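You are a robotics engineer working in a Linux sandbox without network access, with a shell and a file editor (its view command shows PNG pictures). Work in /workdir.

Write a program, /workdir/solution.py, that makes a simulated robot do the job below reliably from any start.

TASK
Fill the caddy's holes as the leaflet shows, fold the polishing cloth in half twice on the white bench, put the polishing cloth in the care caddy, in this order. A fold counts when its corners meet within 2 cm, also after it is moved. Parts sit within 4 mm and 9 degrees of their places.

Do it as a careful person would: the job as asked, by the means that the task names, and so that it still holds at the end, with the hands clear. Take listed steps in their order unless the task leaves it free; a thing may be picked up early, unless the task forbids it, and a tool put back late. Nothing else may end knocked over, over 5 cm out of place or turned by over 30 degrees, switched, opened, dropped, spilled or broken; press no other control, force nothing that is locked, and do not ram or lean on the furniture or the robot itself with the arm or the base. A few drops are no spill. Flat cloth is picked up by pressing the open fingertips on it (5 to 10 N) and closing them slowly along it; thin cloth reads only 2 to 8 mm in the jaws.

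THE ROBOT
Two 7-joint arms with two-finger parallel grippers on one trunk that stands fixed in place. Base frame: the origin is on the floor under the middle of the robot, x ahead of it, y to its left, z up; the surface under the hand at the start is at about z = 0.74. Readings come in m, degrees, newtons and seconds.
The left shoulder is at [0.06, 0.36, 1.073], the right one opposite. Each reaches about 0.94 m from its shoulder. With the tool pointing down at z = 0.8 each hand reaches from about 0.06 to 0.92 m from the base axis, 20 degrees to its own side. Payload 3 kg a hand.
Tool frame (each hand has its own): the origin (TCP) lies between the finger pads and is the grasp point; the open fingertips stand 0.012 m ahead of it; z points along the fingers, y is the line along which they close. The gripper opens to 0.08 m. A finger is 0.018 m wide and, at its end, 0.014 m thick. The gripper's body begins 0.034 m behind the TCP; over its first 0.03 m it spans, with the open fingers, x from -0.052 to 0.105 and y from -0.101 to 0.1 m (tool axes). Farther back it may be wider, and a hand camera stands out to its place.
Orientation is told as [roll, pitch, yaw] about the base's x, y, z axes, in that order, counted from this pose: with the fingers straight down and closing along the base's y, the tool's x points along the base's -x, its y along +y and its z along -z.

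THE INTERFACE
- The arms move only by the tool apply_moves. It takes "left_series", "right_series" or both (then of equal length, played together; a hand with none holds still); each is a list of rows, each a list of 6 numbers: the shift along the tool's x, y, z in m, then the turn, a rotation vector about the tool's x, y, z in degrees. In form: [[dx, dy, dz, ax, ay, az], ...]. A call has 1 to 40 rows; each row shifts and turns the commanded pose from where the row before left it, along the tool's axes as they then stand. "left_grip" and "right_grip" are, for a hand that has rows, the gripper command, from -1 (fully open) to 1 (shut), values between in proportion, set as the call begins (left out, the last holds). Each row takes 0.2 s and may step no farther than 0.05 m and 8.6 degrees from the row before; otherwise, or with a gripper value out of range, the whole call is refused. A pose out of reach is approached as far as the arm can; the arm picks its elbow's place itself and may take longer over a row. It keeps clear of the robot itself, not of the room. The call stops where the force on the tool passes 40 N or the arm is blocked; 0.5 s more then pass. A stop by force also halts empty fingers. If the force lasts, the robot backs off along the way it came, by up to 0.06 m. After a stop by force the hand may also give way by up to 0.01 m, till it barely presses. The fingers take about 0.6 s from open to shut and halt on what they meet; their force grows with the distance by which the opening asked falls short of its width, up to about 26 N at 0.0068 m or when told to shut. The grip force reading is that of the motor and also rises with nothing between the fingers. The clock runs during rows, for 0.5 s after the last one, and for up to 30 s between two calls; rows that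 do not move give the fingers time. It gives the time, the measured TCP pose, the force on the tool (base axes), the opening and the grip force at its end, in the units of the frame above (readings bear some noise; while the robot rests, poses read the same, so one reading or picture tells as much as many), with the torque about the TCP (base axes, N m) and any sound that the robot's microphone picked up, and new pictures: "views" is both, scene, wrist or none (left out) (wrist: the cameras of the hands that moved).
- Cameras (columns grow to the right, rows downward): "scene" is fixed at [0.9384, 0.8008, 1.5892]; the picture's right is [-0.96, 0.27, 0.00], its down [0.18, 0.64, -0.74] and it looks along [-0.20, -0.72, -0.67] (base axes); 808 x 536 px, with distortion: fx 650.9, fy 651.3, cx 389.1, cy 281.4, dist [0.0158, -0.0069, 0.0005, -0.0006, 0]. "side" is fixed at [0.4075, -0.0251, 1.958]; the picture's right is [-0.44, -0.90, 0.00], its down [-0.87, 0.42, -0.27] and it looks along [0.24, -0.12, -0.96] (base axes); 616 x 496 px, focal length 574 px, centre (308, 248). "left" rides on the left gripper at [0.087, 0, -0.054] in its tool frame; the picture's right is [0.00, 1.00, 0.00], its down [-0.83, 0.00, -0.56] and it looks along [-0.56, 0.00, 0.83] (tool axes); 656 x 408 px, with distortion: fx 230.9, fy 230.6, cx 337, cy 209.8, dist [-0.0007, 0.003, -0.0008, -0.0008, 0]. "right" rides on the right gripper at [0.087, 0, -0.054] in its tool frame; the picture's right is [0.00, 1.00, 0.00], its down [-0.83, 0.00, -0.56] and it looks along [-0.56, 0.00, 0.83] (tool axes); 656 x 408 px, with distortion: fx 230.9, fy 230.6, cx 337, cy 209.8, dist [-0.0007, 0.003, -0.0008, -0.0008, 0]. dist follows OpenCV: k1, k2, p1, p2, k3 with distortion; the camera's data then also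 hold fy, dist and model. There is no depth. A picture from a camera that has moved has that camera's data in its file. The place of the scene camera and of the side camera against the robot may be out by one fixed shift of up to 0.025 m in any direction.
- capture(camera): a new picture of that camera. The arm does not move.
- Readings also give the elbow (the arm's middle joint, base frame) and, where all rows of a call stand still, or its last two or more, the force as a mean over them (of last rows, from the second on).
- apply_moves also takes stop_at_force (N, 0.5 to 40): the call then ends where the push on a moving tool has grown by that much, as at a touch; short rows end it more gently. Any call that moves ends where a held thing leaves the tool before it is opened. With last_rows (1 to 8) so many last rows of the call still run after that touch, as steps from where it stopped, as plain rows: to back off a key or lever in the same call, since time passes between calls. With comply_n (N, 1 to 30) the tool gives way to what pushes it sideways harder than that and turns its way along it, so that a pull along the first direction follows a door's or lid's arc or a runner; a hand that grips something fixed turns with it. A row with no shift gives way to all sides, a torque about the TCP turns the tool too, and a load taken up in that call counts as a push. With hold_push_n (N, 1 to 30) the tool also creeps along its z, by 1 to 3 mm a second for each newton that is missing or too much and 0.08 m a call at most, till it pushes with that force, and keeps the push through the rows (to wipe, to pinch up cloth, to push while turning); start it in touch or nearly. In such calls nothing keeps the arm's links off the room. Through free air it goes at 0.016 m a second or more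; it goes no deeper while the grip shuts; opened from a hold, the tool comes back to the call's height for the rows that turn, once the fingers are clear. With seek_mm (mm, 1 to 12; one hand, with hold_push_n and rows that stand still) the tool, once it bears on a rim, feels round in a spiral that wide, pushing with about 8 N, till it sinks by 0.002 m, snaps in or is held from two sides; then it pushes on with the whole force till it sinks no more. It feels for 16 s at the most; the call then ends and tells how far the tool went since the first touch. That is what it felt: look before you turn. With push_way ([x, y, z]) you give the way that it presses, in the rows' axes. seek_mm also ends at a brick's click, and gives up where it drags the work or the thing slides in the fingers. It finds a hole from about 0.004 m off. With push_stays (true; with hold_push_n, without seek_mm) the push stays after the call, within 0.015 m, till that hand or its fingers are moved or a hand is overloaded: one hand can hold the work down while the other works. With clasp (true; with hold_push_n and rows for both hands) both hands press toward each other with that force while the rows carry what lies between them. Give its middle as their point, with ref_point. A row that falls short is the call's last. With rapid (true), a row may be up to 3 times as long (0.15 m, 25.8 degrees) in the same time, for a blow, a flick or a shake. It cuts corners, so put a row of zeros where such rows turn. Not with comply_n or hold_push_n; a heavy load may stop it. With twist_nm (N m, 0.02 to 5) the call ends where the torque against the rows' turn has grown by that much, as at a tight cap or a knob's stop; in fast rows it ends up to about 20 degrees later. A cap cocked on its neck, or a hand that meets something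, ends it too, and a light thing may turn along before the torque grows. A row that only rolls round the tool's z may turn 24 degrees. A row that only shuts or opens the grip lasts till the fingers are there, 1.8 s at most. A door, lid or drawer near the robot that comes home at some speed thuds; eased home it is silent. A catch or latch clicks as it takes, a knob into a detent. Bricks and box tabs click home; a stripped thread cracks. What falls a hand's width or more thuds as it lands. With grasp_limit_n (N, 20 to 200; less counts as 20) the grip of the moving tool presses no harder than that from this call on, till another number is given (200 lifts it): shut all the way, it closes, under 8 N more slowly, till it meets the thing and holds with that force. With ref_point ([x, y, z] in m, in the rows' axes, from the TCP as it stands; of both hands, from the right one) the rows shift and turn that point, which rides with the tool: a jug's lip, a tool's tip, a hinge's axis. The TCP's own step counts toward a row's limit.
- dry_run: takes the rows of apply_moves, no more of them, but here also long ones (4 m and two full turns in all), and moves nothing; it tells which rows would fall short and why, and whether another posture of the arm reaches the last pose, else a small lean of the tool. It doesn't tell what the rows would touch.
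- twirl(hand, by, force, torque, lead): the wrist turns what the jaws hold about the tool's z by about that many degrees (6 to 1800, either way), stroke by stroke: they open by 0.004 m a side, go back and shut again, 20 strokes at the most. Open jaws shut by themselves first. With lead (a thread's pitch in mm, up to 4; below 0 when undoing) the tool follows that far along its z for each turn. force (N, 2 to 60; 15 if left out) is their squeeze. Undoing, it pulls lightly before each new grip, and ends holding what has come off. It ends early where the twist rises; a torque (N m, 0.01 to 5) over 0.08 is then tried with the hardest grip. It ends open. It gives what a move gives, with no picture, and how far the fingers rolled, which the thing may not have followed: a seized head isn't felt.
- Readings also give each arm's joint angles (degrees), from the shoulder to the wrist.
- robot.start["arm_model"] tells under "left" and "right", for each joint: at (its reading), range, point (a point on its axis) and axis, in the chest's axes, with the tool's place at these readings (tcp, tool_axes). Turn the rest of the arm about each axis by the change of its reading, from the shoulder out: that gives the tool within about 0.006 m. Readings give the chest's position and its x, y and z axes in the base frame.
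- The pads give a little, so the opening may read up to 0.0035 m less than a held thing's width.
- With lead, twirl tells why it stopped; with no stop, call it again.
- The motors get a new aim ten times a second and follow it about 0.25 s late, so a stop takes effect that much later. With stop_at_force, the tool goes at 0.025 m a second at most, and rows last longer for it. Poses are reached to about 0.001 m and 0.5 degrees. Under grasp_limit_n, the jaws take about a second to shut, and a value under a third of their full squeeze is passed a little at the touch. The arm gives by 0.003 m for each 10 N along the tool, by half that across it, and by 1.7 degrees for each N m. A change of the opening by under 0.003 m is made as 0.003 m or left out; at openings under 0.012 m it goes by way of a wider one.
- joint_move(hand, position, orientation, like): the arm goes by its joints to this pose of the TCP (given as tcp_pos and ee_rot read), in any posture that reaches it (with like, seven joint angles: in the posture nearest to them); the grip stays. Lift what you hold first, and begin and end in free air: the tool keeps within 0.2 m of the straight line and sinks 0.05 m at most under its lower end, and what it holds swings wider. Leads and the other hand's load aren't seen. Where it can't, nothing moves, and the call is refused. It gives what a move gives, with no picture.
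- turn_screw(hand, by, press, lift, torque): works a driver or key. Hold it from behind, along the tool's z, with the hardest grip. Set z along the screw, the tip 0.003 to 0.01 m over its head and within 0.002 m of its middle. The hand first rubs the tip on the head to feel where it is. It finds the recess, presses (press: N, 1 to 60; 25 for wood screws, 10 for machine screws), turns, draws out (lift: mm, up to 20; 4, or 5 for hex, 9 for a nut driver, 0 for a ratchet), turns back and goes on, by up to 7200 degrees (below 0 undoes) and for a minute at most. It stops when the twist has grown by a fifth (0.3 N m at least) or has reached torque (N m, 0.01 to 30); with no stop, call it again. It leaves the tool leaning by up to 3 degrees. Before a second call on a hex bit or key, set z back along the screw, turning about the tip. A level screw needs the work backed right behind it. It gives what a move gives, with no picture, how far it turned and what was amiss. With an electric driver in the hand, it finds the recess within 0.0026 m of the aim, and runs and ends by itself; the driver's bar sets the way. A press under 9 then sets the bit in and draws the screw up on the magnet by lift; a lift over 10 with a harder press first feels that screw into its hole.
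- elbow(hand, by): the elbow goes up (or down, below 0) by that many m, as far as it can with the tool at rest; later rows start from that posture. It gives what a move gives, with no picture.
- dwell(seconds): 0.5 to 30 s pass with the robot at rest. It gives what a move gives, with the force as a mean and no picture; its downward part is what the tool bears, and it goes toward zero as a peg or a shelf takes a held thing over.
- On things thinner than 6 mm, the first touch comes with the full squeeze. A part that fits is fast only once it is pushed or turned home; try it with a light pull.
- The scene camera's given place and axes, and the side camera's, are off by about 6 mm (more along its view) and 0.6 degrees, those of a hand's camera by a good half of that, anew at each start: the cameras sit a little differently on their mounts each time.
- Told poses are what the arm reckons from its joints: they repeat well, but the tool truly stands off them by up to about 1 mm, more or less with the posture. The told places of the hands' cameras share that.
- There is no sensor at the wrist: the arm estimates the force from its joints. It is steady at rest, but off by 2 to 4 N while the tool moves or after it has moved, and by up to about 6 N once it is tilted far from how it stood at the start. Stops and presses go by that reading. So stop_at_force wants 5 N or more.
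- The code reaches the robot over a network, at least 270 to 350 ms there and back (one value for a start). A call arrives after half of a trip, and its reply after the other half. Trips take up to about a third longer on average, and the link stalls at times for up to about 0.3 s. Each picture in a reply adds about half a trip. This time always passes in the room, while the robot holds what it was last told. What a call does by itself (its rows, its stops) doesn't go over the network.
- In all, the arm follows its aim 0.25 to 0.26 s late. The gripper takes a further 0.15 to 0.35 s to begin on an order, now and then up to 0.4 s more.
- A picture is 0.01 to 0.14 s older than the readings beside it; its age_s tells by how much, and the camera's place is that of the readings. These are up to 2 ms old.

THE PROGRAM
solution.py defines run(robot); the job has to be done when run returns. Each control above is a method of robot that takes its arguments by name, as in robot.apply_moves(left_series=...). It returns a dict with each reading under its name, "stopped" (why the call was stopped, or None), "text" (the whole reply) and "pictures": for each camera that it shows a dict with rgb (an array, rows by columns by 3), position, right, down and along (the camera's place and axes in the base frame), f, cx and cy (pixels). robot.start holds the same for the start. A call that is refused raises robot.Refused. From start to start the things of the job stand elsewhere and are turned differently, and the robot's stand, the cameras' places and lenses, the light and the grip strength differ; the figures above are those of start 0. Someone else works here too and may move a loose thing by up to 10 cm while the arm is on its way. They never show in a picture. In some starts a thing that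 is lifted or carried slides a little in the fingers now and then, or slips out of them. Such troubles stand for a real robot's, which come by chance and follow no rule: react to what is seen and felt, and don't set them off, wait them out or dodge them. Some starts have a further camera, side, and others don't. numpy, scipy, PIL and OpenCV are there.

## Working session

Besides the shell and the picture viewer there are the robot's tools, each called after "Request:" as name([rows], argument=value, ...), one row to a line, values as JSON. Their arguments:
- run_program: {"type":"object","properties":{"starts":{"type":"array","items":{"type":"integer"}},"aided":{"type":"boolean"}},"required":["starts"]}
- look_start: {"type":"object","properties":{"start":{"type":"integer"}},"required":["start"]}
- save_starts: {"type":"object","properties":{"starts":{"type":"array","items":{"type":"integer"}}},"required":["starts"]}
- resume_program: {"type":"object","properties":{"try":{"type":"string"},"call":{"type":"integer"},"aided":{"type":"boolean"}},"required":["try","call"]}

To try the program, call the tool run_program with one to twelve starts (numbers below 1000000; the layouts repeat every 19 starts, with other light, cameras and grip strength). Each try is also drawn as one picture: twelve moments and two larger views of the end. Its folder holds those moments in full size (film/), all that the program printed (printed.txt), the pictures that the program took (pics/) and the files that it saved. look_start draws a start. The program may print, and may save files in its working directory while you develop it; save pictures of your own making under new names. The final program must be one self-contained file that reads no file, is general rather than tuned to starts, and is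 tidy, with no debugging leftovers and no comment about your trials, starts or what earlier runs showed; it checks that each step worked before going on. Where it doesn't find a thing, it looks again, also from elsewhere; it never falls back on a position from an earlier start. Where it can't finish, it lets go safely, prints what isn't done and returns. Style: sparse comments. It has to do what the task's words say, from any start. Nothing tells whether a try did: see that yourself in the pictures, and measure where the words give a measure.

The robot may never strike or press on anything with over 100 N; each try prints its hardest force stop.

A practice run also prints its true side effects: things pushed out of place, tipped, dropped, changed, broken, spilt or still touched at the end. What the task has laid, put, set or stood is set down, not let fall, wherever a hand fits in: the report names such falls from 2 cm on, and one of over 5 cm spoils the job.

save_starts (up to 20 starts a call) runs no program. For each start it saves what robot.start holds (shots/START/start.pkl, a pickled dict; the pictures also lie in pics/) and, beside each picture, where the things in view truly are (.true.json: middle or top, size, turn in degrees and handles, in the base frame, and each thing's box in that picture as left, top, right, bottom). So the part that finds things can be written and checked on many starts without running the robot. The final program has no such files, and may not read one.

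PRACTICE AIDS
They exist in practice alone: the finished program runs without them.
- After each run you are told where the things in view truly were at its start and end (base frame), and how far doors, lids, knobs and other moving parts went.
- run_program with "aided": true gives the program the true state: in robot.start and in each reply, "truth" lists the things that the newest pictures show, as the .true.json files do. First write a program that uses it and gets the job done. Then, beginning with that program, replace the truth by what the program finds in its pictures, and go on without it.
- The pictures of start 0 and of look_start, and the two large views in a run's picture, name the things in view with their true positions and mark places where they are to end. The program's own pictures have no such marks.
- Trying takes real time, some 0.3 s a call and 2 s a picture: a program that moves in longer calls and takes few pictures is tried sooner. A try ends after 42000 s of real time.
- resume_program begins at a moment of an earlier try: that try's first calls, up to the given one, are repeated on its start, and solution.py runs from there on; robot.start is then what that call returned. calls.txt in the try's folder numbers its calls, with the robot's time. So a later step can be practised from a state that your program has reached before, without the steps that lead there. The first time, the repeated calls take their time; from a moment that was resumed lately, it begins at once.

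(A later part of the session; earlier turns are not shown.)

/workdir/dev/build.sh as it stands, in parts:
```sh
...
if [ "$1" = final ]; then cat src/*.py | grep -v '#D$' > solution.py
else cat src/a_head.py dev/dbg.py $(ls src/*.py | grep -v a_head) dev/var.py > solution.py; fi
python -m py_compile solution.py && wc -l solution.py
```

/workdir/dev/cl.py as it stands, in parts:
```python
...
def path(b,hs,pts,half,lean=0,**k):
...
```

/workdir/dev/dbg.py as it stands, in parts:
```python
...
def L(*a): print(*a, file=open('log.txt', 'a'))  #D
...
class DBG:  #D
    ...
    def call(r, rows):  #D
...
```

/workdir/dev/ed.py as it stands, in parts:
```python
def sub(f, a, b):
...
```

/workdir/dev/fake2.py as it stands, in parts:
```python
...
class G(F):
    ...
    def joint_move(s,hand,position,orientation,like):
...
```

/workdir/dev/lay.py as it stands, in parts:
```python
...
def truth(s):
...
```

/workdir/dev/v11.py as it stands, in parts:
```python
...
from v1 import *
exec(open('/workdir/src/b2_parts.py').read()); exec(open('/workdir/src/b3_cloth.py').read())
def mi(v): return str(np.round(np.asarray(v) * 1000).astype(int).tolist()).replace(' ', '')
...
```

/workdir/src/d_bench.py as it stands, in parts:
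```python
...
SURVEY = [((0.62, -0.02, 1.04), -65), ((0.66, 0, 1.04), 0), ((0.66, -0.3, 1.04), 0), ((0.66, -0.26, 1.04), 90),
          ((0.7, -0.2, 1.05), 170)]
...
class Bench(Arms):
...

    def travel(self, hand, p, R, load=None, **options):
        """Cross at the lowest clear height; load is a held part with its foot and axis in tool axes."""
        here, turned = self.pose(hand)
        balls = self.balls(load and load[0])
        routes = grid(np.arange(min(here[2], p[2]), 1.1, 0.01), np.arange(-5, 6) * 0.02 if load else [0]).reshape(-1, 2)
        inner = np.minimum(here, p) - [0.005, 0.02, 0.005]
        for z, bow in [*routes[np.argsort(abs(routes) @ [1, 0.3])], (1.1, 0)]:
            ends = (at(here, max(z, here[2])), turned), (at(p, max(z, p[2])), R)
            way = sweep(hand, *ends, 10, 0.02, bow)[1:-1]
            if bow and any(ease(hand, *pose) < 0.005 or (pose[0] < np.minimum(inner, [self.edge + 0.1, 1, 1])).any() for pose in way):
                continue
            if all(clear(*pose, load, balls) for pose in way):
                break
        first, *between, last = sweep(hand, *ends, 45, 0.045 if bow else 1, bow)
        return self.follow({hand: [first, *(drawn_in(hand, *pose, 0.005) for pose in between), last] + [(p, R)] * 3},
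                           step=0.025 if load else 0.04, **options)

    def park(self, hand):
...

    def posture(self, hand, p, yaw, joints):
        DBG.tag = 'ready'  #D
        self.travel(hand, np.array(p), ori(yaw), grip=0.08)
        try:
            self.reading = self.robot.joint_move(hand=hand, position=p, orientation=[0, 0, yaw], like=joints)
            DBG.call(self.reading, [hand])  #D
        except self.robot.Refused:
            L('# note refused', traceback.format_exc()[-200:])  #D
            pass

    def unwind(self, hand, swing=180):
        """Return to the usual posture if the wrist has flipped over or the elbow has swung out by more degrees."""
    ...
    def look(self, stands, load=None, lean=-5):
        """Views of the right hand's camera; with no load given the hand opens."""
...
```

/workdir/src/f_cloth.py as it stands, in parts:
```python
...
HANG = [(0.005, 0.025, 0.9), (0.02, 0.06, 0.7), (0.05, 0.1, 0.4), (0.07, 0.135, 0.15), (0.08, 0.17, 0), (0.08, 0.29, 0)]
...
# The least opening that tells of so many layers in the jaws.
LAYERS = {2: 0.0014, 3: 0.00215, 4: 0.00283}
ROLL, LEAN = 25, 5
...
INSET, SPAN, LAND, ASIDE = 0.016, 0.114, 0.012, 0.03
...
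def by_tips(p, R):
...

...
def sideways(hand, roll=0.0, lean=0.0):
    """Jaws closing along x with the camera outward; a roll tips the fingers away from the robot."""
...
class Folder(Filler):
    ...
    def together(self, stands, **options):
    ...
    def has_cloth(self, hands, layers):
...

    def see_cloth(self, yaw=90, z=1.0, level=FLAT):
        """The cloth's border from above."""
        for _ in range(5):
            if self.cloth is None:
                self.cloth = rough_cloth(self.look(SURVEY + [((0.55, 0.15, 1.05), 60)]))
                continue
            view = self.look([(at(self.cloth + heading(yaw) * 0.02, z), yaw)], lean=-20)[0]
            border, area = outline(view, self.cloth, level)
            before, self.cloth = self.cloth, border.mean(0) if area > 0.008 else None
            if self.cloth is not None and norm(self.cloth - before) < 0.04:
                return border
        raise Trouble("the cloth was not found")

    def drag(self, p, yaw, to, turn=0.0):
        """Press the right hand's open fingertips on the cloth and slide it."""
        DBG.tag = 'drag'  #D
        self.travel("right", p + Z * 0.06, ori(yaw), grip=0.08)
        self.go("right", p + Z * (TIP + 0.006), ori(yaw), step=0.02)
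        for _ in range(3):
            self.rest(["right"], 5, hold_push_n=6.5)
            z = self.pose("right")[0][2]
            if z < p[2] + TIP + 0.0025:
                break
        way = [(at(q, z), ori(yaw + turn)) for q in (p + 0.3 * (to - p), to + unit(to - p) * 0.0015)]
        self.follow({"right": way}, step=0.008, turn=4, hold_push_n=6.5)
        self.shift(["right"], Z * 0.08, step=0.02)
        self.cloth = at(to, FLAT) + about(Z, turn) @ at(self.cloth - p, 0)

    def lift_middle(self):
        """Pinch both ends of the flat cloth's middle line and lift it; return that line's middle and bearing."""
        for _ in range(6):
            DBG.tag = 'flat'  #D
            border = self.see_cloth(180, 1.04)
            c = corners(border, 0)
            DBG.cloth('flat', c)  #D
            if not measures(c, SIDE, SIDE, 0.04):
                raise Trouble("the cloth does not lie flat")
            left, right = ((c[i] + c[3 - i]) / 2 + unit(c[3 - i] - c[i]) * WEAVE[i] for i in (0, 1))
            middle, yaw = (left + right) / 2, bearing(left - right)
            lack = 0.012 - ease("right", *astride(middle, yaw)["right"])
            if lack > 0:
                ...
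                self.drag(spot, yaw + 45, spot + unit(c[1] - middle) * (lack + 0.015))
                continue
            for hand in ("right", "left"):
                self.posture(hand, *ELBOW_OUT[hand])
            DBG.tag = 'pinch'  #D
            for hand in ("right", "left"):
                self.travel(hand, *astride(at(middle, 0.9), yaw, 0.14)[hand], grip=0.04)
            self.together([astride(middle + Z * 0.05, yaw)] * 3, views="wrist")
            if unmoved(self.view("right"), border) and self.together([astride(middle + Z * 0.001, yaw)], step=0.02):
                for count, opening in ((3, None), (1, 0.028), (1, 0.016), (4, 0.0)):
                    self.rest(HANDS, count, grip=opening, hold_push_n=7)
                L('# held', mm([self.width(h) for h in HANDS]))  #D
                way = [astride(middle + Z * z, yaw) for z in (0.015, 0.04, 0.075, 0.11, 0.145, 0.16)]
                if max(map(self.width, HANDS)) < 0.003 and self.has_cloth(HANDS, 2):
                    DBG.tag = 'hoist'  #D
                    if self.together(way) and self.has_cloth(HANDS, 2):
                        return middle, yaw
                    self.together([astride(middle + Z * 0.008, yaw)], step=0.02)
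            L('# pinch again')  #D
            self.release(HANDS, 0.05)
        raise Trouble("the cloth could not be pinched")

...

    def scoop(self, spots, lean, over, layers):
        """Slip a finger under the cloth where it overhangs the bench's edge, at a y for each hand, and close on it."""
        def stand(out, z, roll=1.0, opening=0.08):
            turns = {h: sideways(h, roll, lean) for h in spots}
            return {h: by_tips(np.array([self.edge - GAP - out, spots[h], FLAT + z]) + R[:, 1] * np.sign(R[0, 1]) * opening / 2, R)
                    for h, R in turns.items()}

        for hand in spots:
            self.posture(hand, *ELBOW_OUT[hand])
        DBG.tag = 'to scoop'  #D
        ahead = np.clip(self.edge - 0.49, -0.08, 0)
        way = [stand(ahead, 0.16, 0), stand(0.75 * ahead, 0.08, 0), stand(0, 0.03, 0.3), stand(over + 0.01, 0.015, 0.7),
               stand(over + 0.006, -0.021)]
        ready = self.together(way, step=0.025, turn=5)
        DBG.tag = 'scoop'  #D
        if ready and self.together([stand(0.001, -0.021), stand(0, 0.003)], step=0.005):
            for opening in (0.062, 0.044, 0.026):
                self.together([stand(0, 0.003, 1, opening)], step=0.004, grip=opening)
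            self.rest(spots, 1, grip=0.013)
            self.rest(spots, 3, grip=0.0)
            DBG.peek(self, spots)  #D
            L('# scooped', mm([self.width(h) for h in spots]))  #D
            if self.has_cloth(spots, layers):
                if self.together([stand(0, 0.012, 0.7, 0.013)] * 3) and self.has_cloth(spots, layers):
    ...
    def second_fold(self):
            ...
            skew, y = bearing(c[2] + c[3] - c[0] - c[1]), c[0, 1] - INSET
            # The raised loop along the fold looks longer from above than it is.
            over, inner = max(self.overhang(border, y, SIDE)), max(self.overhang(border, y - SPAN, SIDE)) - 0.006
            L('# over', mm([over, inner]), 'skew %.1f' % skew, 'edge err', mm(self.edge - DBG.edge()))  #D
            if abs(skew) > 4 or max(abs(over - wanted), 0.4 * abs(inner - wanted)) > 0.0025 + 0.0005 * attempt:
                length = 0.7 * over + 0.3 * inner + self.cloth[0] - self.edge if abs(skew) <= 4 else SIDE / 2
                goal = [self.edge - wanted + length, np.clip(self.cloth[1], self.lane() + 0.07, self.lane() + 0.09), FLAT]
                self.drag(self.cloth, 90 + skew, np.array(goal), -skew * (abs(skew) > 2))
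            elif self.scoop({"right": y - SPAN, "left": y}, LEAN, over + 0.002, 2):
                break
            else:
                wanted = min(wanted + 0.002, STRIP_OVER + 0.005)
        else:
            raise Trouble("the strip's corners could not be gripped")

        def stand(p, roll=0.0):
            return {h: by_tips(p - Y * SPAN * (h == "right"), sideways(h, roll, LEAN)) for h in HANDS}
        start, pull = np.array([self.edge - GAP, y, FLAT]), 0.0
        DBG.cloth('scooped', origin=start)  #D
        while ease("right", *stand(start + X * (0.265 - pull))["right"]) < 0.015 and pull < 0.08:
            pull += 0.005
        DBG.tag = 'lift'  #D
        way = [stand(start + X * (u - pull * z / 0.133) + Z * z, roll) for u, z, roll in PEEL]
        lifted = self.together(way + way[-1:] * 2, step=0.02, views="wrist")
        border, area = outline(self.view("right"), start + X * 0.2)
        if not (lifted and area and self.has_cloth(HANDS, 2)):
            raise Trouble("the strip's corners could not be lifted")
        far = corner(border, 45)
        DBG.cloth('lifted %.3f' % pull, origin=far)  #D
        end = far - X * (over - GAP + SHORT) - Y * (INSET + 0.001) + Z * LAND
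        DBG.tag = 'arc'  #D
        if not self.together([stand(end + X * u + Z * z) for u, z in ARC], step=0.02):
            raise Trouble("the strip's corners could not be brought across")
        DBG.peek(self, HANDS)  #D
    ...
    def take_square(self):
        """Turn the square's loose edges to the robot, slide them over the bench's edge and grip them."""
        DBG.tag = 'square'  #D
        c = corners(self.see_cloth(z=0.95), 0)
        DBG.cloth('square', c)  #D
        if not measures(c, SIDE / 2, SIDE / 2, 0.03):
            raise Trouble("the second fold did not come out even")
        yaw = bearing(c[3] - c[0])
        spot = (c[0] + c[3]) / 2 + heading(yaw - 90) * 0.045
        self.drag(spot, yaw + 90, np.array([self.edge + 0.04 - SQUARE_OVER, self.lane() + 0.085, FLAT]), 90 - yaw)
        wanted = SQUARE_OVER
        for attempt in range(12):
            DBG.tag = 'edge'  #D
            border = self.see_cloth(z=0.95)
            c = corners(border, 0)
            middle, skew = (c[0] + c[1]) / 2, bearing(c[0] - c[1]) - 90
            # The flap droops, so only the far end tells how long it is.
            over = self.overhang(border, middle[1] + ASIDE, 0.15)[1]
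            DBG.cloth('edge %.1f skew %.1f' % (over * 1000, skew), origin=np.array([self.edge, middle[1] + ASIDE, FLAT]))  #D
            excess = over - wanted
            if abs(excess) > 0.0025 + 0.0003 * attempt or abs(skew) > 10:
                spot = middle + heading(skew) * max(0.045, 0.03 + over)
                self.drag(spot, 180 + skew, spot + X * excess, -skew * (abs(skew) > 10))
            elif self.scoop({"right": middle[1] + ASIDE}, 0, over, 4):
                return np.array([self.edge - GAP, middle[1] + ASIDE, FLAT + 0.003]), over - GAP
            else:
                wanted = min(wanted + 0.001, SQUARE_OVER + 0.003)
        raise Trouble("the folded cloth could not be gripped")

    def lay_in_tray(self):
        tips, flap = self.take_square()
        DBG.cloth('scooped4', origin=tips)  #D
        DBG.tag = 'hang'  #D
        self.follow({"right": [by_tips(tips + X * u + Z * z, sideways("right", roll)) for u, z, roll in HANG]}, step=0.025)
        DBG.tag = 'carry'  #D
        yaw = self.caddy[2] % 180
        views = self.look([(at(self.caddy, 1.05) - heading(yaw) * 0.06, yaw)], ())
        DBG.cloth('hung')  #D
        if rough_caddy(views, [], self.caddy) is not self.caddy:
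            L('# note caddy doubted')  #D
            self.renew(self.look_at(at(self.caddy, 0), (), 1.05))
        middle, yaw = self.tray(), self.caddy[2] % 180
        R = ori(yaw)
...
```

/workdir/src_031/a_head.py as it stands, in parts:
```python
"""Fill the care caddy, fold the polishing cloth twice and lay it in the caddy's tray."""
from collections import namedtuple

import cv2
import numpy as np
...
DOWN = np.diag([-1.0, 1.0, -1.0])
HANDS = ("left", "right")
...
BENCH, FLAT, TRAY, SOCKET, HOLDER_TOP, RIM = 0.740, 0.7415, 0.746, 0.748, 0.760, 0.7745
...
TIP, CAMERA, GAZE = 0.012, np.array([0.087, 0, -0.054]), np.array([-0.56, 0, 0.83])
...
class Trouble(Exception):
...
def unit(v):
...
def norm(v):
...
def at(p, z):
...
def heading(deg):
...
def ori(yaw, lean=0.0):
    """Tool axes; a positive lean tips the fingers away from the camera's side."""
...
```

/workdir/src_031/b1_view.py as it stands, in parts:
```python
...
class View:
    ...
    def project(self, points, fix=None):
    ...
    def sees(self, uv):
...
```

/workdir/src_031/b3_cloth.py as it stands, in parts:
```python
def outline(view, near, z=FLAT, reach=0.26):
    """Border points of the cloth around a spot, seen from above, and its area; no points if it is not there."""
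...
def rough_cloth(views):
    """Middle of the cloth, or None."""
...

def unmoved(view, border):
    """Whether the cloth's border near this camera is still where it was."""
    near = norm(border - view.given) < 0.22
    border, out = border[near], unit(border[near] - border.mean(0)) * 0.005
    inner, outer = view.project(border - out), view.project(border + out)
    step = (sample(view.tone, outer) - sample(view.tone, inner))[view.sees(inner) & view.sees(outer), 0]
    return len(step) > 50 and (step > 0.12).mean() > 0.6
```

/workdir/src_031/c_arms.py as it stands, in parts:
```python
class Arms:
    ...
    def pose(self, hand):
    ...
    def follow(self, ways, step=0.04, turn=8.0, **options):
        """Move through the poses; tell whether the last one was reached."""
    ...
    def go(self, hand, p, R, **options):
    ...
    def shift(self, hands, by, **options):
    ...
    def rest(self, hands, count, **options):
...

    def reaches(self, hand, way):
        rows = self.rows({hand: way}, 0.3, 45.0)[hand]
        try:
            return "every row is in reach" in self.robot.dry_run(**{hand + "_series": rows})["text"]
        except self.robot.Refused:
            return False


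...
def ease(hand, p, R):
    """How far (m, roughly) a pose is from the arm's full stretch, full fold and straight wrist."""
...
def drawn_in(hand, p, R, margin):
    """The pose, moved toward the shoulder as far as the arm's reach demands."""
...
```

```bash
cd /workdir; cat src/e_fill.py
```

```text
Stance = namedtuple("Stance", "score p R foot axis")
SLACK, CARRY = 0.015, 0.06
PROBES = [(0, 0), (2.5, 0), (-2.5, 0), (5, 0), (-5, 0), (0, 2.5), (0, -2.5), (3, 2.6), (-3, -2.6), (3, -2.6), (-3, 2.6)]


class Grip(namedtuple("Grip", "lean foot width roll")):
    """lean: of the hand when the part stands; foot: the part's, in tool axes; roll: of the hand round a lying part."""

    def load(self, name):
        return name, self.foot, Z @ ori(0, self.lean)


def upright(axis):
    return axis[2] > 0.99


def standing(axis):
    return axis[2] > 0.8


def tip_drop(lean):
    """How far the fingertips of a leaning hand reach below its grasp point."""
    return TIP * np.cos(np.radians(lean)) + 0.01 * np.sin(np.radians(abs(lean)))


def grips(name, axis):
    hold, width = np.divide(KINDS[name].hold, 1000)
    if standing(axis):
        return [Grip(lean, -Z * (hold + tip_drop(lean) - TIP) @ ori(0, lean), width, 0)
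                for lean in (0, -12, 12, -24, 24, -36, 32, -48, 42, 52)]
    found = []
    for hold, width in [(hold, width)] + [(share * height(name), 2 * radius(name)) for share in (0.6, 0.42, 0.2)]:
        for lean, roll in grid([-48, 48, -56, 58, -62, -70, -78, 75, -88, 88], [0, -9, 9, -17, 17]).reshape(-1, 2):
            depth = radius(name) - 0.001 - ((width + SLACK) / 2 + 0.014) * np.sin(np.radians(abs(roll)))
            if depth > (0.004 if abs(lean) >= 70 else 0.0055):
                short = max(0.0, tip_drop(90 - abs(lean)) - depth)
                found.append(Grip(lean, (X * short * np.sign(lean) - Z * hold) @ ori(0, lean), width, roll))
    return found


def stances(hand, foot, axis, grip, balls):
    """Hand poses that have the part at this pose, the roomiest first."""
    tilt = about(np.cross(Z, axis), np.degrees(np.arccos(axis[2])))
    near, found = balls[norm(balls[:, :3] - foot) < 0.35], []
    for yaw in np.arange(*yaw_range(hand, foot), 10) if standing(axis) else [bearing(axis) + 180 * (grip.lean < 0) + grip.roll]:
        R = tilt @ ori(yaw, grip.lean)
        p = foot - R @ grip.foot
        slack = min(ease(hand, p, R), ease(hand, p + Z * 0.1, R))
        gap = hand_gap(p, R, grip.width + SLACK, near) if slack > 0.002 else -1
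        if gap > 0.001:
            crowding = 0.13 - norm(near[:, :3] - wrist_place(hand, p, R)).min(initial=0.13)
            found.append(Stance(min(gap, 0.018) + 2 * min(gap, 0.008) + 0.3 * (min(slack, 0.05) - crowding), p, R, foot, axis))
    return sorted(found, key=lambda s: -s.score)


class Filler(Bench):
    """Puts the parts into the caddy's holes."""

    def free_spots(self, balls):
        spots = grid(np.arange(self.edge + 0.1, 0.72, 0.03), np.arange(-0.15, 0.26, 0.03), [BENCH]).reshape(-1, 3)
        room = norm(spots[:, None, :2] - balls[:, :2]).min(1)
        room[norm(spots[:, :2] - self.caddy[:2]) < 0.2] = 0
        return spots[np.argsort(0.1 * norm(spots - [0.6, 0, BENCH]) - np.minimum(room, 0.14))[:2]]

    def destinations(self, hand, name, grip, home):
        """Stances at the part's hole if it is to go home, or else at a free spot where it can be gripped anew."""
        balls = self.balls(name)
        found = stances(hand, hole_place(self.caddy, name, SOCKET), Z, grip, balls) if home else []
        if found:
            return found
        spots = self.free_spots(balls)
        goals = [(s, Z, 0.1) for s in spots if -grip.foot @ (Z @ ori(0, grip.lean)) > 0.4 * height(name)]
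        if abs(grip.lean) > 45:
            goals += [(spots[0] + Z * radius(name) - heading(a) * 0.05, heading(a), 0.2) for a in (-60, -90, -120)]
        found = [s._replace(score=s.score - cost) for foot, axis, cost in goals for s in stances(hand, foot, axis, grip, balls)]
        return sorted(found, key=lambda s: -s.score)

    def route(self, hand, stops):
        way, last = [], self.pose(hand)
        for p, R in stops:
            way += sweep(hand, (at(last[0], max(last[0][2], 0.95)), last[1]), (at(p, 0.95), R), 90) + [(p, R)]
            last = p, R
        return way

    def plan(self, name, home):
        """The hand, grip and stance that take the part from where it is, or None."""
        balls = self.balls(name)
        for hand in ("right", "left"):
            options = []
            for grip in grips(name, self.parts[name][1]):
                sources = stances(hand, *self.parts[name], grip, balls)
                for goal in self.destinations(hand, name, grip, home)[:12] if sources else []:
                    for source in sources:
                        turning = len(sweep(hand, source[1:3], goal[1:3], 30)) + len(sweep(hand, self.pose(hand), source[1:3], 30)) / 2
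                        cost = 1e-4 * abs(grip.lean) + 8e-4 * abs(grip.roll) + 6e-4 * turning
                        options.append((source.score + goal.score - cost, grip, source, goal))
            options.sort(key=lambda o: -o[0])
            while options:
                _, grip, source, goal = options[0]
                if self.reaches(hand, self.route(hand, [source[1:3], goal[1:3]])):
                    L('# plan', name, hand, grip.lean, 'roll', grip.roll, mm(norm(grip.foot)), round(source.score, 3), round(goal.score, 3), goal.foot)  #D
                    return hand, grip, source
                L('# no reach', hand, grip.lean)  #D
                bad = 2 if not self.reaches(hand, self.route(hand, [source[1:3]])) else 3
                options = [o for o in options if o[1].lean != grip.lean or angle_between(o[bad].R, options[0][bad].R) > 25]
        return None

    def pick(self, name, hand, grip, stance, sure):
        """Grip the part; tell whether it was there and is held. sure: it has just been searched for."""
        p, R, up = stance.p, stance.R, stance.axis if standing(stance.axis) else Z
        DBG.tag = 'hover ' + name  #D
        self.park("left" if hand == "right" else "right")
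        if not self.travel(hand, p + up * max(0.895 - p[2], 0.06), R, grip=grip.width + SLACK, views="wrist"):
            return False
        foot, _, quality = refine_part([self.view(hand)], name, stance.foot, stance.axis)
        DBG.part('hover', name, foot, _, quality)  #D
        off = norm(foot - stance.foot)
        if quality < (0.15 if sure else 0.3) or (off > (0.003 if hand == "right" else 0.008) and not sure):
            return False
        if hand == "right" and upright(stance.axis) and off < 0.003:
            p = p + (foot - stance.foot) / 2
        DBG.tag = 'down ' + name  #D
        if self.go(hand, p, R, step=0.02, stop_at_force=12) or self.go(hand, p, R, step=0.005, stop_at_force=8):
            self.rest([hand], 1, grip=0.0)
            if abs(self.width(hand) - grip.width + 0.001) < 0.005:
                DBG.tag = 'carry ' + name  #D
                self.shift([hand], up * 0.035, step=0.012)
                return True
            self.rest([hand], 1, grip=grip.width + SLACK)
        self.shift([hand], up * 0.08, step=0.02)
        return False

    def holds(self, hand):
        return self.width(hand) > 0.008 and "left the tool" not in (self.reading["stopped"] or "")

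    def hover(self, hand, goal, load):
        """Hold the part low beside its hole, on the tray's side if may be, so that the camera sees both."""
        name, R = load[0], goal.R
        spots = [goal.p + Z * CARRY]
        if goal.foot[2] == SOCKET and hand == "right":
            rim = at(goal.foot, RIM) + heading(np.arange(0, 360, 30)) * (KINDS[name].hole[1] / 1000 + 0.004)
            balls, span = self.balls(name), np.arange(-0.075, 0.08, 0.015)
            shifts = grid(span, span, [CARRY, 0.08, 0.1, 0.12]).reshape(-1, 3)
            costs = shifts[:, 2] + 0.4 * norm((goal.foot + shifts - self.tray())[:, :2]) + 0.3 * norm(shifts[:, :2])
            for p in goal.p + shifts[costs.argsort()]:
                fingers = [[*(p + R[:, 1] * side), 0.018] for side in (-0.018, 0.018)]
                hiding = np.vstack([balls[balls[:, 2] > RIM], part_balls(name, p + R @ load[1], R @ load[2]), fingers])
                if in_sight(p, R, rim, hiding) and ease(hand, p, R) > 0.008 and clear(p, R, load, balls):
                    spots.insert(0, p)
                    break
            L('# spot', mm(spots[0] - goal.p), len(spots))  #D
        DBG.drop(self, hand, name, spots[0], R, load)  #D
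        return any(self.holds(hand) and self.travel(hand, p, R, load, views="wrist") for p in spots)

    def carry(self, hand, name, grip, home, play):
        """Bring the part over its destination; return the stance there, or None, and the grip as it now is.

        play: the swing in the fingers, in degrees, that is put down to the picture.
        """
        DBG.tag = 'carry ' + name  #D
        for attempt in range(6):
            if not self.holds(hand):
                break
            load = grip.load(name)
            goals = sorted(self.destinations(hand, name, grip, home)[:12], key=lambda s: 6e-4 * len(sweep(hand, self.pose(hand), s[1:3], 30)) - s.score)
            goal = next((s for s in goals if self.reaches(hand, self.route(hand, [s[1:3]]))), None)
            if goal is None:
                break
            if not self.hover(hand, goal, load) or not self.holds(hand):
                continue
            view = self.view(hand)
            p, R = view.tool
            foot, axis = held_pose(view, name, p + R @ load[1], R @ load[2])
            DBG.part('held %s' % (DBG.held,), name, foot, axis, 0)  #D
            swing = np.degrees(np.arcsin(np.cross(R @ load[2], axis) @ R[:, 1]))
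            if abs(swing) > play * (1 + attempt / 2):
                grip = grip._replace(lean=grip.lean + swing, foot=(foot - p) @ R)
                continue
            slid = (p + R @ load[1] - foot) @ axis
            if slid > 0.007:
                goal = goal._replace(p=goal.p + goal.axis * slid)
            if goal.foot[2] != SOCKET or hand == "left":
                return goal, grip
            before = self.caddy
            if not self.find_caddy([view]):
                self.shift([hand], Z * 0.06)
                self.follow_caddy(self.look_at(hole_place(self.caddy, name), load, 1.03))
                if attempt < 1 or norm(self.caddy[:2] - before[:2]) > 0.008:
                    continue
            hole = hole_place(self.caddy, name, SOCKET)
            DBG.hole(name, hole)  #D
            return goal._replace(p=goal.p + hole - goal.foot, foot=hole), grip
        return None, grip

    def sink(self, hand, p, R, lowest):
        """Lower the held part toward p till it bears on something; return the height left over p."""
        for _ in range(3):
            self.follow({hand: [(at(p, lowest + z), R) for z in np.linspace(0.006, 0, 7)]}, step=0.003, stop_at_force=6)
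            left = self.pose(hand)[0][2] - p[2]
            if not 0.004 < left < RIM - SOCKET - 0.005 or not self.holds(hand):
                break
        return left

    def set_down(self, hand, name, goal, grip):
        """Lower the part into its hole, feeling round the rim for it, or onto the bench."""
        DBG.tag = 'in'  #D
        rim = RIM - SOCKET if goal.foot[2] == SOCKET else 0.01
        ahead, start = unit(np.cross(goal.R[:, 1], Z)), rim + 0.005
        lowest = min(goal.p[2], (goal.foot - goal.R @ grip.foot)[2]) - 0.004
        self.travel(hand, goal.p + Z * (rim + 0.025), goal.R, grip.load(name))
        for a, b in PROBES:
            if not self.holds(hand):
                return False
            aim = goal.p + (ahead * a + goal.R[:, 1] * b) / 1000
            if self.pose(hand)[0][2] < aim[2] + start:
                self.go(hand, at(self.pose(hand)[0], aim[2] + start), goal.R)
            self.go(hand, aim + Z * start, goal.R, step=0.005, stop_at_force=8)
            left = self.sink(hand, aim, goal.R, lowest)
            L('# probe', a, b, mm(left))  #D
            if left < start - 0.014 or goal.foot[2] != SOCKET:
                return self.holds(hand)
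            start = max(start, left + 0.006)
        return False

    def move(self, name, hand, grip, stance, home, sure):
        """Take the part to its hole or a free spot, and find out where it has ended."""
        spot = stance.foot
        if self.pick(name, hand, grip, stance, sure):
            del self.parts[name]
            for turn in range(4):
                goal, grip = self.carry(hand, name, grip, home and turn < 2, 10 if upright(stance.axis) and not turn else 3)
                if not self.holds(hand) or (goal and self.set_down(hand, name, goal, grip)):
                    break
            else:
                raise Trouble(f"the {name} could not be set down")
            spot, placed = self.pose(hand)[0], self.holds(hand)
            DBG.tag = 'up ' + name  #D
            self.rest([hand], 1, grip=grip.width + SLACK)
            self.go(hand, at(spot, max(0.91, spot[2] + 0.03)), self.pose(hand)[1], step=0.025, views="wrist")
            if placed:
                self.parts[name], spot = (goal.foot, goal.axis), goal.foot
                if spot[2] == SOCKET and refine_part([self.view(hand)], name, spot, Z, 0.002)[2] > 0.22:
                    return
        self.search(name, spot)

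    def rolls(self, name):
        """Shifts of a lying part, sideways or else lengthways, that meet nothing and end where it can be gripped."""
        foot, axis = self.parts[name]
        balls, own = self.balls(name), part_balls(name, foot, axis)
        ways = heading(bearing(axis) + np.array([90, -90, 0, 180]))
        for way in sorted(ways, key=lambda w: abs(w @ axis) + w @ (foot - [0.6, -0.05, 0])):
            shifts = np.outer(np.arange(0, 0.15, 0.01), way)
            gaps = np.array([(norm(own[:, None, :3] + s - balls[:, :3]) - own[:, 3:]).min(0) - balls[:, 3] for s in shifts])
            free = (gaps > np.minimum(gaps[0], 0) - 0.004).all(1) & (own[:, 0].min() + shifts[:, 0] > self.edge + 0.02)
            for shift in shifts[np.minimum.accumulate(free)][2::2]:
                self.parts[name] = foot + shift, axis
                plan = self.plan(name, True)
                self.parts[name] = foot, axis
                if plan:
                    yield shift
                    break

    def nudge(self, name):
        """Push a lying part clear with the shut fingers, from behind or else from above; tell whether it was tried."""
        foot, axis = self.parts[name]
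        r, middle, balls, others = radius(name), foot + axis * 0.42 * height(name), self.balls(), self.balls(name)
        for shift in self.rolls(name):
            way, options, lengthways = unit(shift), [], abs(unit(shift) @ axis) > 0.5
            rear = foot + axis * height(name) * (way @ axis < 0) if lengthways else middle - way * r
            pushes = [(rear - way * back - Z * r / 2, shift + way * (back - 0.005), False) for back in (0.013, 0.024)]
            pushes += [(middle + way * ahead + Z * (r + 0.004), shift if lengthways else way * min(2 * r, 0.028), True) for ahead in (-0.002, 0.004)]
            for tips, stroke, above in pushes:
                for turn, lean in grid([0, 180, -25, 25, 155, 205, -90, 90], np.arange(-45, 46, 15)).reshape(-1, 2):
                    R = ori(bearing(way) + turn, lean)
                    p = tips - at(R[:, 2], 0) * TIP + Z * tip_drop(lean)
                    gap = min(hand_gap(p + stroke * u, R, 0, others if u else balls) for u in np.linspace(0, 1, 5))
                    cost = 0.1 * above + 2e-4 * (abs(lean) + abs(wrap(2 * turn))) - min(gap, 0.008)
                    options += [(cost + 0.02 * (h == "left"), h, p, R, stroke, above) for h in HANDS
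                                if gap > 0.0005 and min(ease(h, p + Z * z, R) for z in (0, 0.1)) > 0.002]
            for _, hand, p, R, stroke, above in sorted(options, key=lambda o: o[0])[:10]:
                if not self.reaches(hand, self.route(hand, [(p, R), (p + stroke, R)])):
                    continue
                DBG.tag = 'nudge ' + name; L('# nudge', name, hand, mm(shift), mm(stroke), above, np.round(R[:, 2], 2))  #D
                self.park("left" if hand == "right" else "right")
                if self.travel(hand, p + Z * 0.08, R, grip=0.0) and self.go(hand, p, R, step=0.01, stop_at_force=8):
                    if above:
                        self.rest([hand], 5, hold_push_n=5)
                    self.shift([hand], stroke, step=0.004, **({"hold_push_n": 5} if above else {"stop_at_force": 10}))
                self.shift([hand], Z * 0.08, step=0.02)
                self.rest([hand], 1, grip=0.08)
                self.search(name, middle + stroke)
                return True
        return False

    def stow(self, name):
        """Seat the part; where it lies awkwardly or others stand in the hand's way, make room first."""
        for attempt in range(14):
            foot, axis = self.parts[name]
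            if upright(axis) and norm((foot - hole_place(self.caddy, name))[:2]) < 0.004:
                del self.parts[name]
                self.seated.append(name)
                return
            self.unwind("right", 35)
            middle = foot + axis * height(name) / 2
            gaps = {n: norm((self.parts[n][0] - middle)[:2]) for n in self.parts if n != name}
            for other in [name] + sorted((n for n in gaps if gaps[n] < 0.16), key=gaps.get):
                plan = self.plan(other, other == name)
                if plan:
                    self.move(other, *plan, other == name, other == name and attempt > 0)
                if plan or (other == name and not standing(axis) and self.nudge(name)):
                    break
            else:
                raise Trouble(f"no way was found to grip the {name}")
        raise Trouble(f"the {name} could not be stowed")

    def fill(self):
        self.survey()
        for name in KINDS:
            self.stow(name)
            DBG.part('seated %.0f' % self.reading['clock'], name, hole_place(self.caddy, name, SOCKET), Z, 0)  #D
        DBG.tag = 'filled'  #D
        views = self.look_at((self.caddy + self.holder) * [0.5, 0.5, 0], z=1.04)
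        self.renew(views)
        for name in KINDS:
            hole = hole_place(self.caddy, name, SOCKET)
            if refine_part(views, name, hole, Z)[2] < 0.29:
                L('# note not seated', name)  #D
                self.seated.remove(name)
                self.search(name, hole)
                self.stow(name)
```

```bash
cd /workdir; cat > dev/j4b.py <<'E'
import sys,glob,re; sys.path.insert(0,'/workdir/dev')
from mc import *
out=[]
for run in sys.argv[1:]:
  for d in sorted(glob.glob(f'/workdir/runs/{run}_start*')):
    s=int(d.split('start')[-1])
    for l in open(d+'/log.txt'):
        g=re.match(r'  (.*?) ([lr]) (\[.*?\]) (\[.*?\]).* J (\[.*?\])',l)
        if g:
            J=eval(g[5])
            if J[3]<50:
                h='left' if g[2]=='l' else 'right'; R=m.Rot.from_euler('xyz',eval(g[4]),degrees=True).as_matrix()@m.DOWN
                out.append((J[3],round(m.ease(h,np.array(eval(g[3])),R)*1000,1),s,s%19,g[1],J,g[4]))
for o in sorted(set(map(lambda o:(o[0],float(o[1]),*o[2:5],str(o[5]),o[6]),out)))[:60]: print(*o)
E
python dev/j4b.py 028 029 031 032 035 | awk 'NR<26 || NR%2==0'
```

```text
6 10.2 2011 16 tray [44, 72, 35, 6, -34, 104, -37] [0.8, 1.0, 84.7]
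6 10.3 2011 16 tray [44, 74, 41, 6, -40, 103, -37] [0.9, 1.0, 84.7]
6 10.4 2011 16 carry [45, 72, 30, 6, -29, 103, -37] [0.6, 0.8, 85.1]
6 10.5 2011 16 loose [44, 74, 41, 6, -40, 103, -37] [0.8, 1.0, 84.7]
6 10.9 2011 16 carry [45, 73, 30, 6, -29, 103, -37] [0.5, 0.7, 85.2]
25 -1.5 1154 14 up brush [41, 71, -2, 25, -8, 103, -116] [21.3, 0.6, 155.4]
25 -1.0 2011 16 hang [43, 63, 19, 25, -16, 94, -39] [0.4, 0.3, 89.8]
25 -0.6 2011 16 loose [36, 62, 42, 25, -36, 100, -32] [0.9, 0.8, 84.5]
25 -0.3 2011 16 loose [36, 62, 42, 25, -36, 100, -32] [0.9, 0.8, 84.5]
25 1.1 1536 16 drag [33, 90, 54, 25, -56, 75, -33] [-0.1, -0.1, 87.2]
25 1.2 1536 16 drag [33, 90, 53, 25, -56, 74, -33] [-0.1, -0.1, 87.2]
28 -2.1 1143 3 up polish bottle [21, 62, 0, 28, -7, 113, -7] [-4.3, 23.4, 25.9]
29 -1.5 1154 14 carry brush [41, 71, -2, 29, -8, 99, -115] [21.4, 0.6, 155.4]
29 -1.5 1154 14 up brush [41, 71, -2, 29, -8, 99, -115] [21.4, 0.6, 155.4]
29 -1.3 1154 14 carry brush [41, 71, -2, 29, -8, 99, -115] [21.3, 0.6, 155.4]
32 -0.5 1154 14 carry brush [40, 70, 0, 32, -9, 97, -115] [21.3, 0.6, 155.4]
33 -0.2 1154 14 carry brush [40, 70, 0, 33, -9, 96, -115] [21.3, 0.6, 155.6]
34 3.5 1536 16 drag [29, 85, 55, 34, -58, 76, -30] [0.0, 0.1, 87.2]
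34 3.5 2011 16 drag [30, 88, 53, 34, -57, 72, -32] [0.0, -0.1, 89.6]
35 3.9 2011 16 drag [29, 87, 53, 35, -57, 72, -32] [0.0, 0.0, 89.6]
35 7.1 1536 16 down oil bottle [11, 88, 37, 35, -48, 17, -171] [-0.2, 47.8, -149.9]
35 7.2 1536 16 down oil bottle [11, 88, 37, 35, -48, 17, -171] [-0.2, 47.9, -149.9]
36 0.2 1143 3 carry polish bottle [20, 58, 2, 36, -8, 109, -6] [-4.3, 23.3, 25.9]
36 0.4 1143 3 carry polish bottle [20, 58, 2, 36, -8, 108, -6] [-4.3, 23.4, 25.9]
36 0.4 1143 3 up polish bottle [20, 58, 2, 36, -8, 108, -6] [-4.3, 23.4, 25.9]
36 7.7 2011 16 down oil bottle [10, 88, 39, 36, -53, 17, -169] [-0.2, 47.9, -149.8]
37 5.0 1156 16 down oil bottle [11, 86, 38, 37, -1, 19, -50] [0.2, -51.9, 50.3]
38 4.1 1536 16 hang [28, 64, 59, 38, -51, 94, -30] [0.4, -0.2, 89.8]
38 5.5 966 16 down oil bottle [39, 85, -35, 38, -4, 18, 51] [0.1, -51.8, 0.1]
39 8.4 1156 16 down oil bottle [14, 84, 27, 39, -36, 13, -174] [0.0, 48.1, -149.3]
40 4.4 1901 1 down red crayon [20, 77, 22, 40, -26, 81, -151] [9.3, -11.8, -175.1]
40 4.6 1901 1 down red crayon [20, 77, 22, 40, -26, 81, -151] [9.3, -11.8, -175.0]
40 7.5 1536 16 drag [22, 87, 55, 40, -60, 71, -34] [0.0, -0.2, 89.8]
41 6.1 1154 14 down brush [28, 77, 17, 41, -18, 65, -154] [0.0, -1.5, -165.3]
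42 8.1 2013 18 tray [-19, 65, 65, 42, -55, 93, -76] [-0.3, -0.1, 94.6]
43 13.6 1536 16 carry oil bottle [9, 81, 36, 43, -50, 17, -168] [-0.2, 48.0, -149.6]
44 8.5 1901 1 carry red crayon [18, 72, 22, 44, -25, 82, -150] [9.3, -11.8, -175.1]
45 8.5 1156 16 carry yellow crayon [34, 72, -8, 45, 8, 66, -190] [0.0, -2.0, -142.4]
45 10.9 1156 16 carry oil bottle [9, 80, 37, 45, -1, 17, -47] [0.1, -51.9, 50.3]
45 12.7 1536 16 drag [20, 82, 57, 45, -60, 74, -32] [0.0, 0.4, 89.8]
46 12.0 966 16 carry oil bottle [41, 79, -34, 46, -4, 17, 49] [0.1, -51.7, 0.2]
47 14.8 1536 16 drag [19, 78, 56, 47, -57, 75, -32] [0.1, -0.1, 89.9]
48 11.1 1156 16 hover yellow crayon [34, 62, -6, 48, 5, 73, -189] [0.1, -2.1, -142.0]
```

```bash
cd /workdir; cp -r src src_035; for k in "# held \[" "# scooped \[[0-9.]*, " "# scooped \[[0-9.]*\]"; do echo "$k"; cat runs/0{28,29,31,32,35}_start*/log.txt | grep "^$k" | grep -o "[0-9]\.[0-9]" | sort -n | uniq -c | awk '{printf "%s:%s ", $2,$1}'; echo; done; cat dev/resume.py; grep -n "hang\|scoop" runs/035_start2011/log.txt | head -3; tail -22 runs/035_start2011/calls.txt | cut -c1-150
```

```text
# held \[
1.7:1 1.8:1 1.9:15 2.0:17 2.1:12 2.2:7 2.3:1 2.4:1 3.8:1 
# scooped \[[0-9.]*, 
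0.0:1 1.6:1 1.9:1 2.0:4 2.1:6 2.2:36 2.3:3 2.4:6 2.5:1 3.1:1 
# scooped \[[0-9.]*\]
1.8:1 2.8:1 2.9:1 3.0:1 3.1:2 3.2:4 3.3:2 3.4:6 3.5:2 3.6:2 3.8:1 3.9:2 4.0:2 4.5:1 4.6:1 5.0:1 5.5:1 5.8:1 
# resume.py RUN START part|cloth-step -> dev/var.py with what the program knew (from that try's own survey pictures)
import sys; sys.path.insert(0,'/workdir/dev')
from case import *
run,s,key=sys.argv[1:4]; r=pics(run,s); j=m.Filler(F(int(s))); m.L=lambda *a:None
V=[view(j,x) for x in r[:6]]; j.find_caddy(V,m.rough_caddy(V,m.KINDS),True); j.leaflet=m.find_leaflet(V); j.edge=m.find_edge(V); j.locate(V,m.BENCH_BOX,list(m.KINDS))
a,b=j.parts['marker'][0],j.parts['brush'][0]; j.holder=np.r_[(.75*a+.25*b)[:2],m.bearing(b-a)]; j.cloth=m.rough_cloth(V); N=list(m.KINDS)
k=next((i for i,n in enumerate(N) if n.startswith(key)),6); j.seated=N[:k]; j.parts={n:j.parts[n] for n in N[k:]}
S={q:getattr(j,q) for q in 'fix caddy leaflet edge holder cloth seated parts'.split()}
open('/workdir/dev/var.py','w').write(f'''

PARTS, CLOTH, DROP, FAIL = True, {k==6}, {{}}, {{}}
VAR = [{{}}]
_S = pickle.loads({pickle.dumps(S)!r})
def _fill(job):
    job.__dict__.update(_S)
    if {'search' in sys.argv}: job.rest(['right'], 1, grip=0.035); job.shift(['right'], Z * 0.05); job.search({N[min(k,5)]!r}, job.pose('right')[0])
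    job.survey = lambda: None; stow = job.stow; job.stow = lambda n: n in job.seated or stow(n); _real(job)
_real = Filler.fill; Filler.fill = _fill
''')
27:  in r [0.6042, -0.316, 0.8616] [0.0, -32.0, 49.7] F [1.5, 0.1, 1.1] w 0.0229 75.8 J [-42, 24, 47, 136, 52, 8, -101] !! stopped in row 16 (right hand): the force on the tool changed by as much as was asked; the commanded pose now lies on the row's line, as far along as the tool got 
46:  in r [0.5929, -0.2622, 0.8463] [0.0, 48.0, 95.4] F [2.9, 1.4, 0.5] w 0.0226 113.3 J [22, 29, 1, 116, -52, 65, -36] !! stopped in row 16 (right hand): the force on the tool changed by as much as was asked; the commanded pose now lies on the row's line, as far along as the tool got 
63:  in r [0.5882, -0.2207, 0.8292] [0.1, -11.5, -79.8] F [1.8, 1.4, -0.4] w 0.018 144.1 J [37, 25, -20, 127, -6, 31, 104] !! stopped in row 16 (right hand): the force on the tool changed by as much as was asked; the commanded pose now lies on the row's line, as far along as the tool got 
146 413.1 s apply_moves
147 417.1 s apply_moves
148 420.6 s apply_moves
149 422.5 s joint_move
150 428.3 s apply_moves
151 431.3 s apply_moves
152 432.8 s apply_moves
153 434.4 s apply_moves
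154 435.8 s apply_moves
155 437.2 s apply_moves
156 439.1 s apply_moves
157 440.1 s apply_moves
158 441.9 s apply_moves
159 447.0 s apply_moves
160 448.5 s apply_moves
161 449.9 s apply_moves
162 451.8 s apply_moves
163 453.2 s apply_moves
164 455.2 s apply_moves
165 456.8 s apply_moves
166 457.8 s apply_moves
167 464.2 s apply_moves
```

```bash
cd /workdir; PYTHONPATH=dev python - <<'E'
from ed import sub
f='src/f_cloth.py'
sub(f,'LAYERS = {2: 0.0014, 3:','LAYERS = {1: 0.0012, 2: 0.00175, 3:')
sub(f,'''if max(map(self.width, HANDS)) < 0.003 and self.has_cloth(HANDS, 2):''','''if max(map(self.width, HANDS)) < 0.003 and self.has_cloth(HANDS, 1):''')
sub(f,'''if self.together(way) and self.has_cloth(HANDS, 2):''','''if self.together(way) and self.has_cloth(HANDS, 1):''')
sub(f,'''if not (lifted and area and self.has_cloth(HANDS, 2)):''','''if not (lifted and area and self.has_cloth(HANDS, 1)):''')
sub(f,'''    def see_cloth(self, yaw=90, z=1.0, level=FLAT):
        """The cloth's border from above."""
        for _ in range(5):
            if self.cloth is None:
                self.cloth = rough_cloth(self.look(SURVEY + [((0.55, 0.15, 1.05), 60)]))
                continue
            view = self.look([(at(self.cloth + heading(yaw) * 0.02, z), yaw)], lean=-20)[0]
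            border, area = outline(view, self.cloth, level)
            before, self.cloth = self.cloth, border.mean(0) if area > 0.008 else None
            if self.cloth is not None and norm(self.cloth - before) < 0.04:
                return border
        raise Trouble("the cloth was not found")
''','''    def see_cloth(self, yaw=90, ahead=0.02, z=1.0, level=FLAT):
        """The cloth's border from above, once it lies in the picture's middle and clear of the fingers."""
        for attempt in range(6):
            if self.cloth is None:
                self.cloth = rough_cloth(self.look(SURVEY + [((0.55, 0.15, 1.05), 60)]))
                continue
            stand = at(self.cloth + heading(yaw) * ahead, z)
            lean = max((-20, -12, -4), key=lambda a: min(ease("right", stand, ori(yaw, a)), 0.02))
            view = self.look([(stand, yaw)], lean=lean)[0]
            border, area = outline(view, self.cloth, level)
            before, self.cloth = self.cloth, border.mean(0) if area > 0.008 else None
            if self.cloth is not None and norm(self.cloth - before) < 0.04:
                if attempt > 1 or view.sees(view.project(border + unit(border - self.cloth) * 0.004)).all():
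                    return border
                L('# note cloth cut off')  #D
        raise Trouble("the cloth was not found")
''')
sub(f,'self.see_cloth(180, 1.04)','self.see_cloth(180, 0.05, 1.04)')
sub(f,'''        """Press the right hand's open fingertips on the cloth and slide it."""
        DBG.tag = 'drag'  #D
        self.travel("right", p + Z * 0.06, ori(yaw), grip=0.08)
        self.go("right", p + Z * (TIP + 0.006), ori(yaw), step=0.02)
        for _ in range(3):
            self.rest(["right"], 5, hold_push_n=6.5)
            z = self.pose("right")[0][2]
            if z < p[2] + TIP + 0.0025:
                break
        way = [(at(q, z), ori(yaw + turn)) for q in (p + 0.3 * (to - p), to + unit(to - p) * 0.0015)]
        self.follow({"right": way}, step=0.008, turn=4, hold_push_n=6.5)
        self.shift(["right"], Z * 0.08, step=0.02)
''','''        """Press the open fingertips on the cloth and slide it; the left hand does so where the right one would strain."""
        DBG.tag = 'drag'  #D
        hand = max(("right", "left"), key=lambda h: min(0.012, *(ease(h, *by_tips(q, DOWN)) for q in (p, to))))
        if hand == "left":
            self.park("right")
            yaw -= 180
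        self.travel(hand, p + Z * 0.06, ori(yaw), grip=0.08)
        self.go(hand, p + Z * (TIP + 0.006), ori(yaw), step=0.02)
        for _ in range(3):
            self.rest([hand], 5, hold_push_n=6.5)
            z = self.pose(hand)[0][2]
            if z < p[2] + TIP + 0.0025:
                break
        way = [(at(q, z), ori(yaw + turn)) for q in (p + 0.3 * (to - p), to + unit(to - p) * 0.0015)]
        self.follow({hand: way}, step=0.008, turn=4, hold_push_n=6.5)
        self.shift([hand], Z * 0.08, step=0.02)
''')
sub(f,'unmoved(self.view("right"), border)','unmoved(self.view("right"), border, 0.005)')
sub(f,'def scoop(self, spots, lean, over, layers):','def scoop(self, border, spots, lean, over, layers):')
sub(f,'''        ready = self.together(way, step=0.025, turn=5)
        DBG.tag = 'scoop'  #D
''','''        if not (self.together(way[:1] * 3, step=0.025, turn=5, views="wrist") and unmoved(self.view("right"), border, 0.015)):
            return False
        ready = self.together(way[1:], step=0.025, turn=5)
        DBG.tag = 'scoop'  #D
''')
sub(f,'self.scoop({"right": y - SPAN','self.scoop(border, {"right": y - SPAN')
sub(f,'self.scoop({"right": middle[1] + ASIDE}','self.scoop(border, {"right": middle[1] + ASIDE}')
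sub(f,'''        self.follow({"right": [by_tips(tips + X * u + Z * z, sideways("right", roll)) for u, z, roll in HANG]}, step=0.025)
''','''        way = [by_tips(tips + X * u + Z * z, sideways("right", roll)) for u, z, roll in HANG]
        self.follow({"right": way[:-1] + [drawn_in("right", *way[-1], 0.025)]}, step=0.025)
''')
f='src/b3_cloth.py'
sub(f,'''def unmoved(view, border):
    """Whether the cloth's border near this camera is still where it was."""
    near = norm(border - view.given) < 0.22
    border, out = border[near], unit(border[near] - border.mean(0)) * 0.005
''','''def unmoved(view, border, within):
    """Whether the cloth's border near this camera is still where it was."""
    near = norm((border - view.given)[:, :2]) < 0.19
    border, out = border[near], unit(border[near] - border.mean(0)) * within
''')
sub(f,'''    return len(step) > 50 and''','''    L('# unmoved', len(step), round((step > 0.12).mean(), 2))  #D
    return len(step) > 50 and''')
f='src/c_arms.py'
sub(f,'''    def reaches(self, hand, way):''','''    def by_joints(self, hand, p, R, like):
        turn = Rot.from_matrix(R @ DOWN).as_euler("xyz", degrees=True)
        with suppress(self.robot.Refused):
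            self.reading = self.robot.joint_move(hand=hand, position=p.tolist(), orientation=turn.tolist(), like=like)
            DBG.call(self.reading, [hand])  #D

    def reaches(self, hand, way):''')
sub('src/a_head.py','from collections import namedtuple\n','from collections import namedtuple\nfrom contextlib import suppress\n')
f='src/d_bench.py'
sub(f,'''        try:
            self.reading = self.robot.joint_move(hand=hand, position=p, orientation=[0, 0, yaw], like=joints)
            DBG.call(self.reading, [hand])  #D
        except self.robot.Refused:
            L('# note refused', traceback.format_exc()[-200:])  #D
            pass
''','''        self.by_joints(hand, np.array(p), ori(yaw), joints)
''')
sub(f,'''    def travel(self, hand, p, R, load=None, **options):
        """Cross at''','''    def travel(self, hand, p, R, load=None, **options):
        """Cross to the pose; an elbow that locks on the way, bent past straight, is bent back first."""
        if self.cross(hand, p, R, load, **options):
            return True
        joints = self.reading[hand + "_joint angles"]
        if joints[3] > 20 or self.reading["stopped"]:
            return False
        L('# note elbow locked', joints)  #D
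        here, turned = self.pose(hand)
        self.by_joints(hand, *drawn_in(hand, here + Z * 0.01, turned, 0.025), [*joints[:3], 60, *joints[4:]])
        return self.cross(hand, p, R, load, **options)

    def cross(self, hand, p, R, load, **options):
        """Go over at''')
E
grep -n "Go over at" -A3 src/d_bench.py
printf '\n\nPARTS, CLOTH, DROP, FAIL = True, True, {}, {}\nVAR = [{}]\n' > dev/var.py; dev/build.sh; grep -n "see_cloth(" src/*.py
```

```text
56:        """Go over at the lowest clear height; load is a held part with its foot and axis in tool axes."""
57-        here, turned = self.pose(hand)
58-        balls = self.balls(load and load[0])
59-        routes = grid(np.arange(min(here[2], p[2]), 1.1, 0.01), np.arange(-5, 6) * 0.02 if load else [0]).reshape(-1, 2)
1605 solution.py
src/f_cloth.py:55:    def see_cloth(self, yaw=90, ahead=0.02, z=1.0, level=FLAT):
src/f_cloth.py:95:            border = self.see_cloth(180, 0.05, 1.04)
src/f_cloth.py:196:            border = self.see_cloth()
src/f_cloth.py:243:        c = corners(self.see_cloth(z=0.95), 0)
src/f_cloth.py:253:            border = self.see_cloth(z=0.95)
src/f_cloth.py:295:            border = self.see_cloth(z=0.97, level=TRAY + 0.005)
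```

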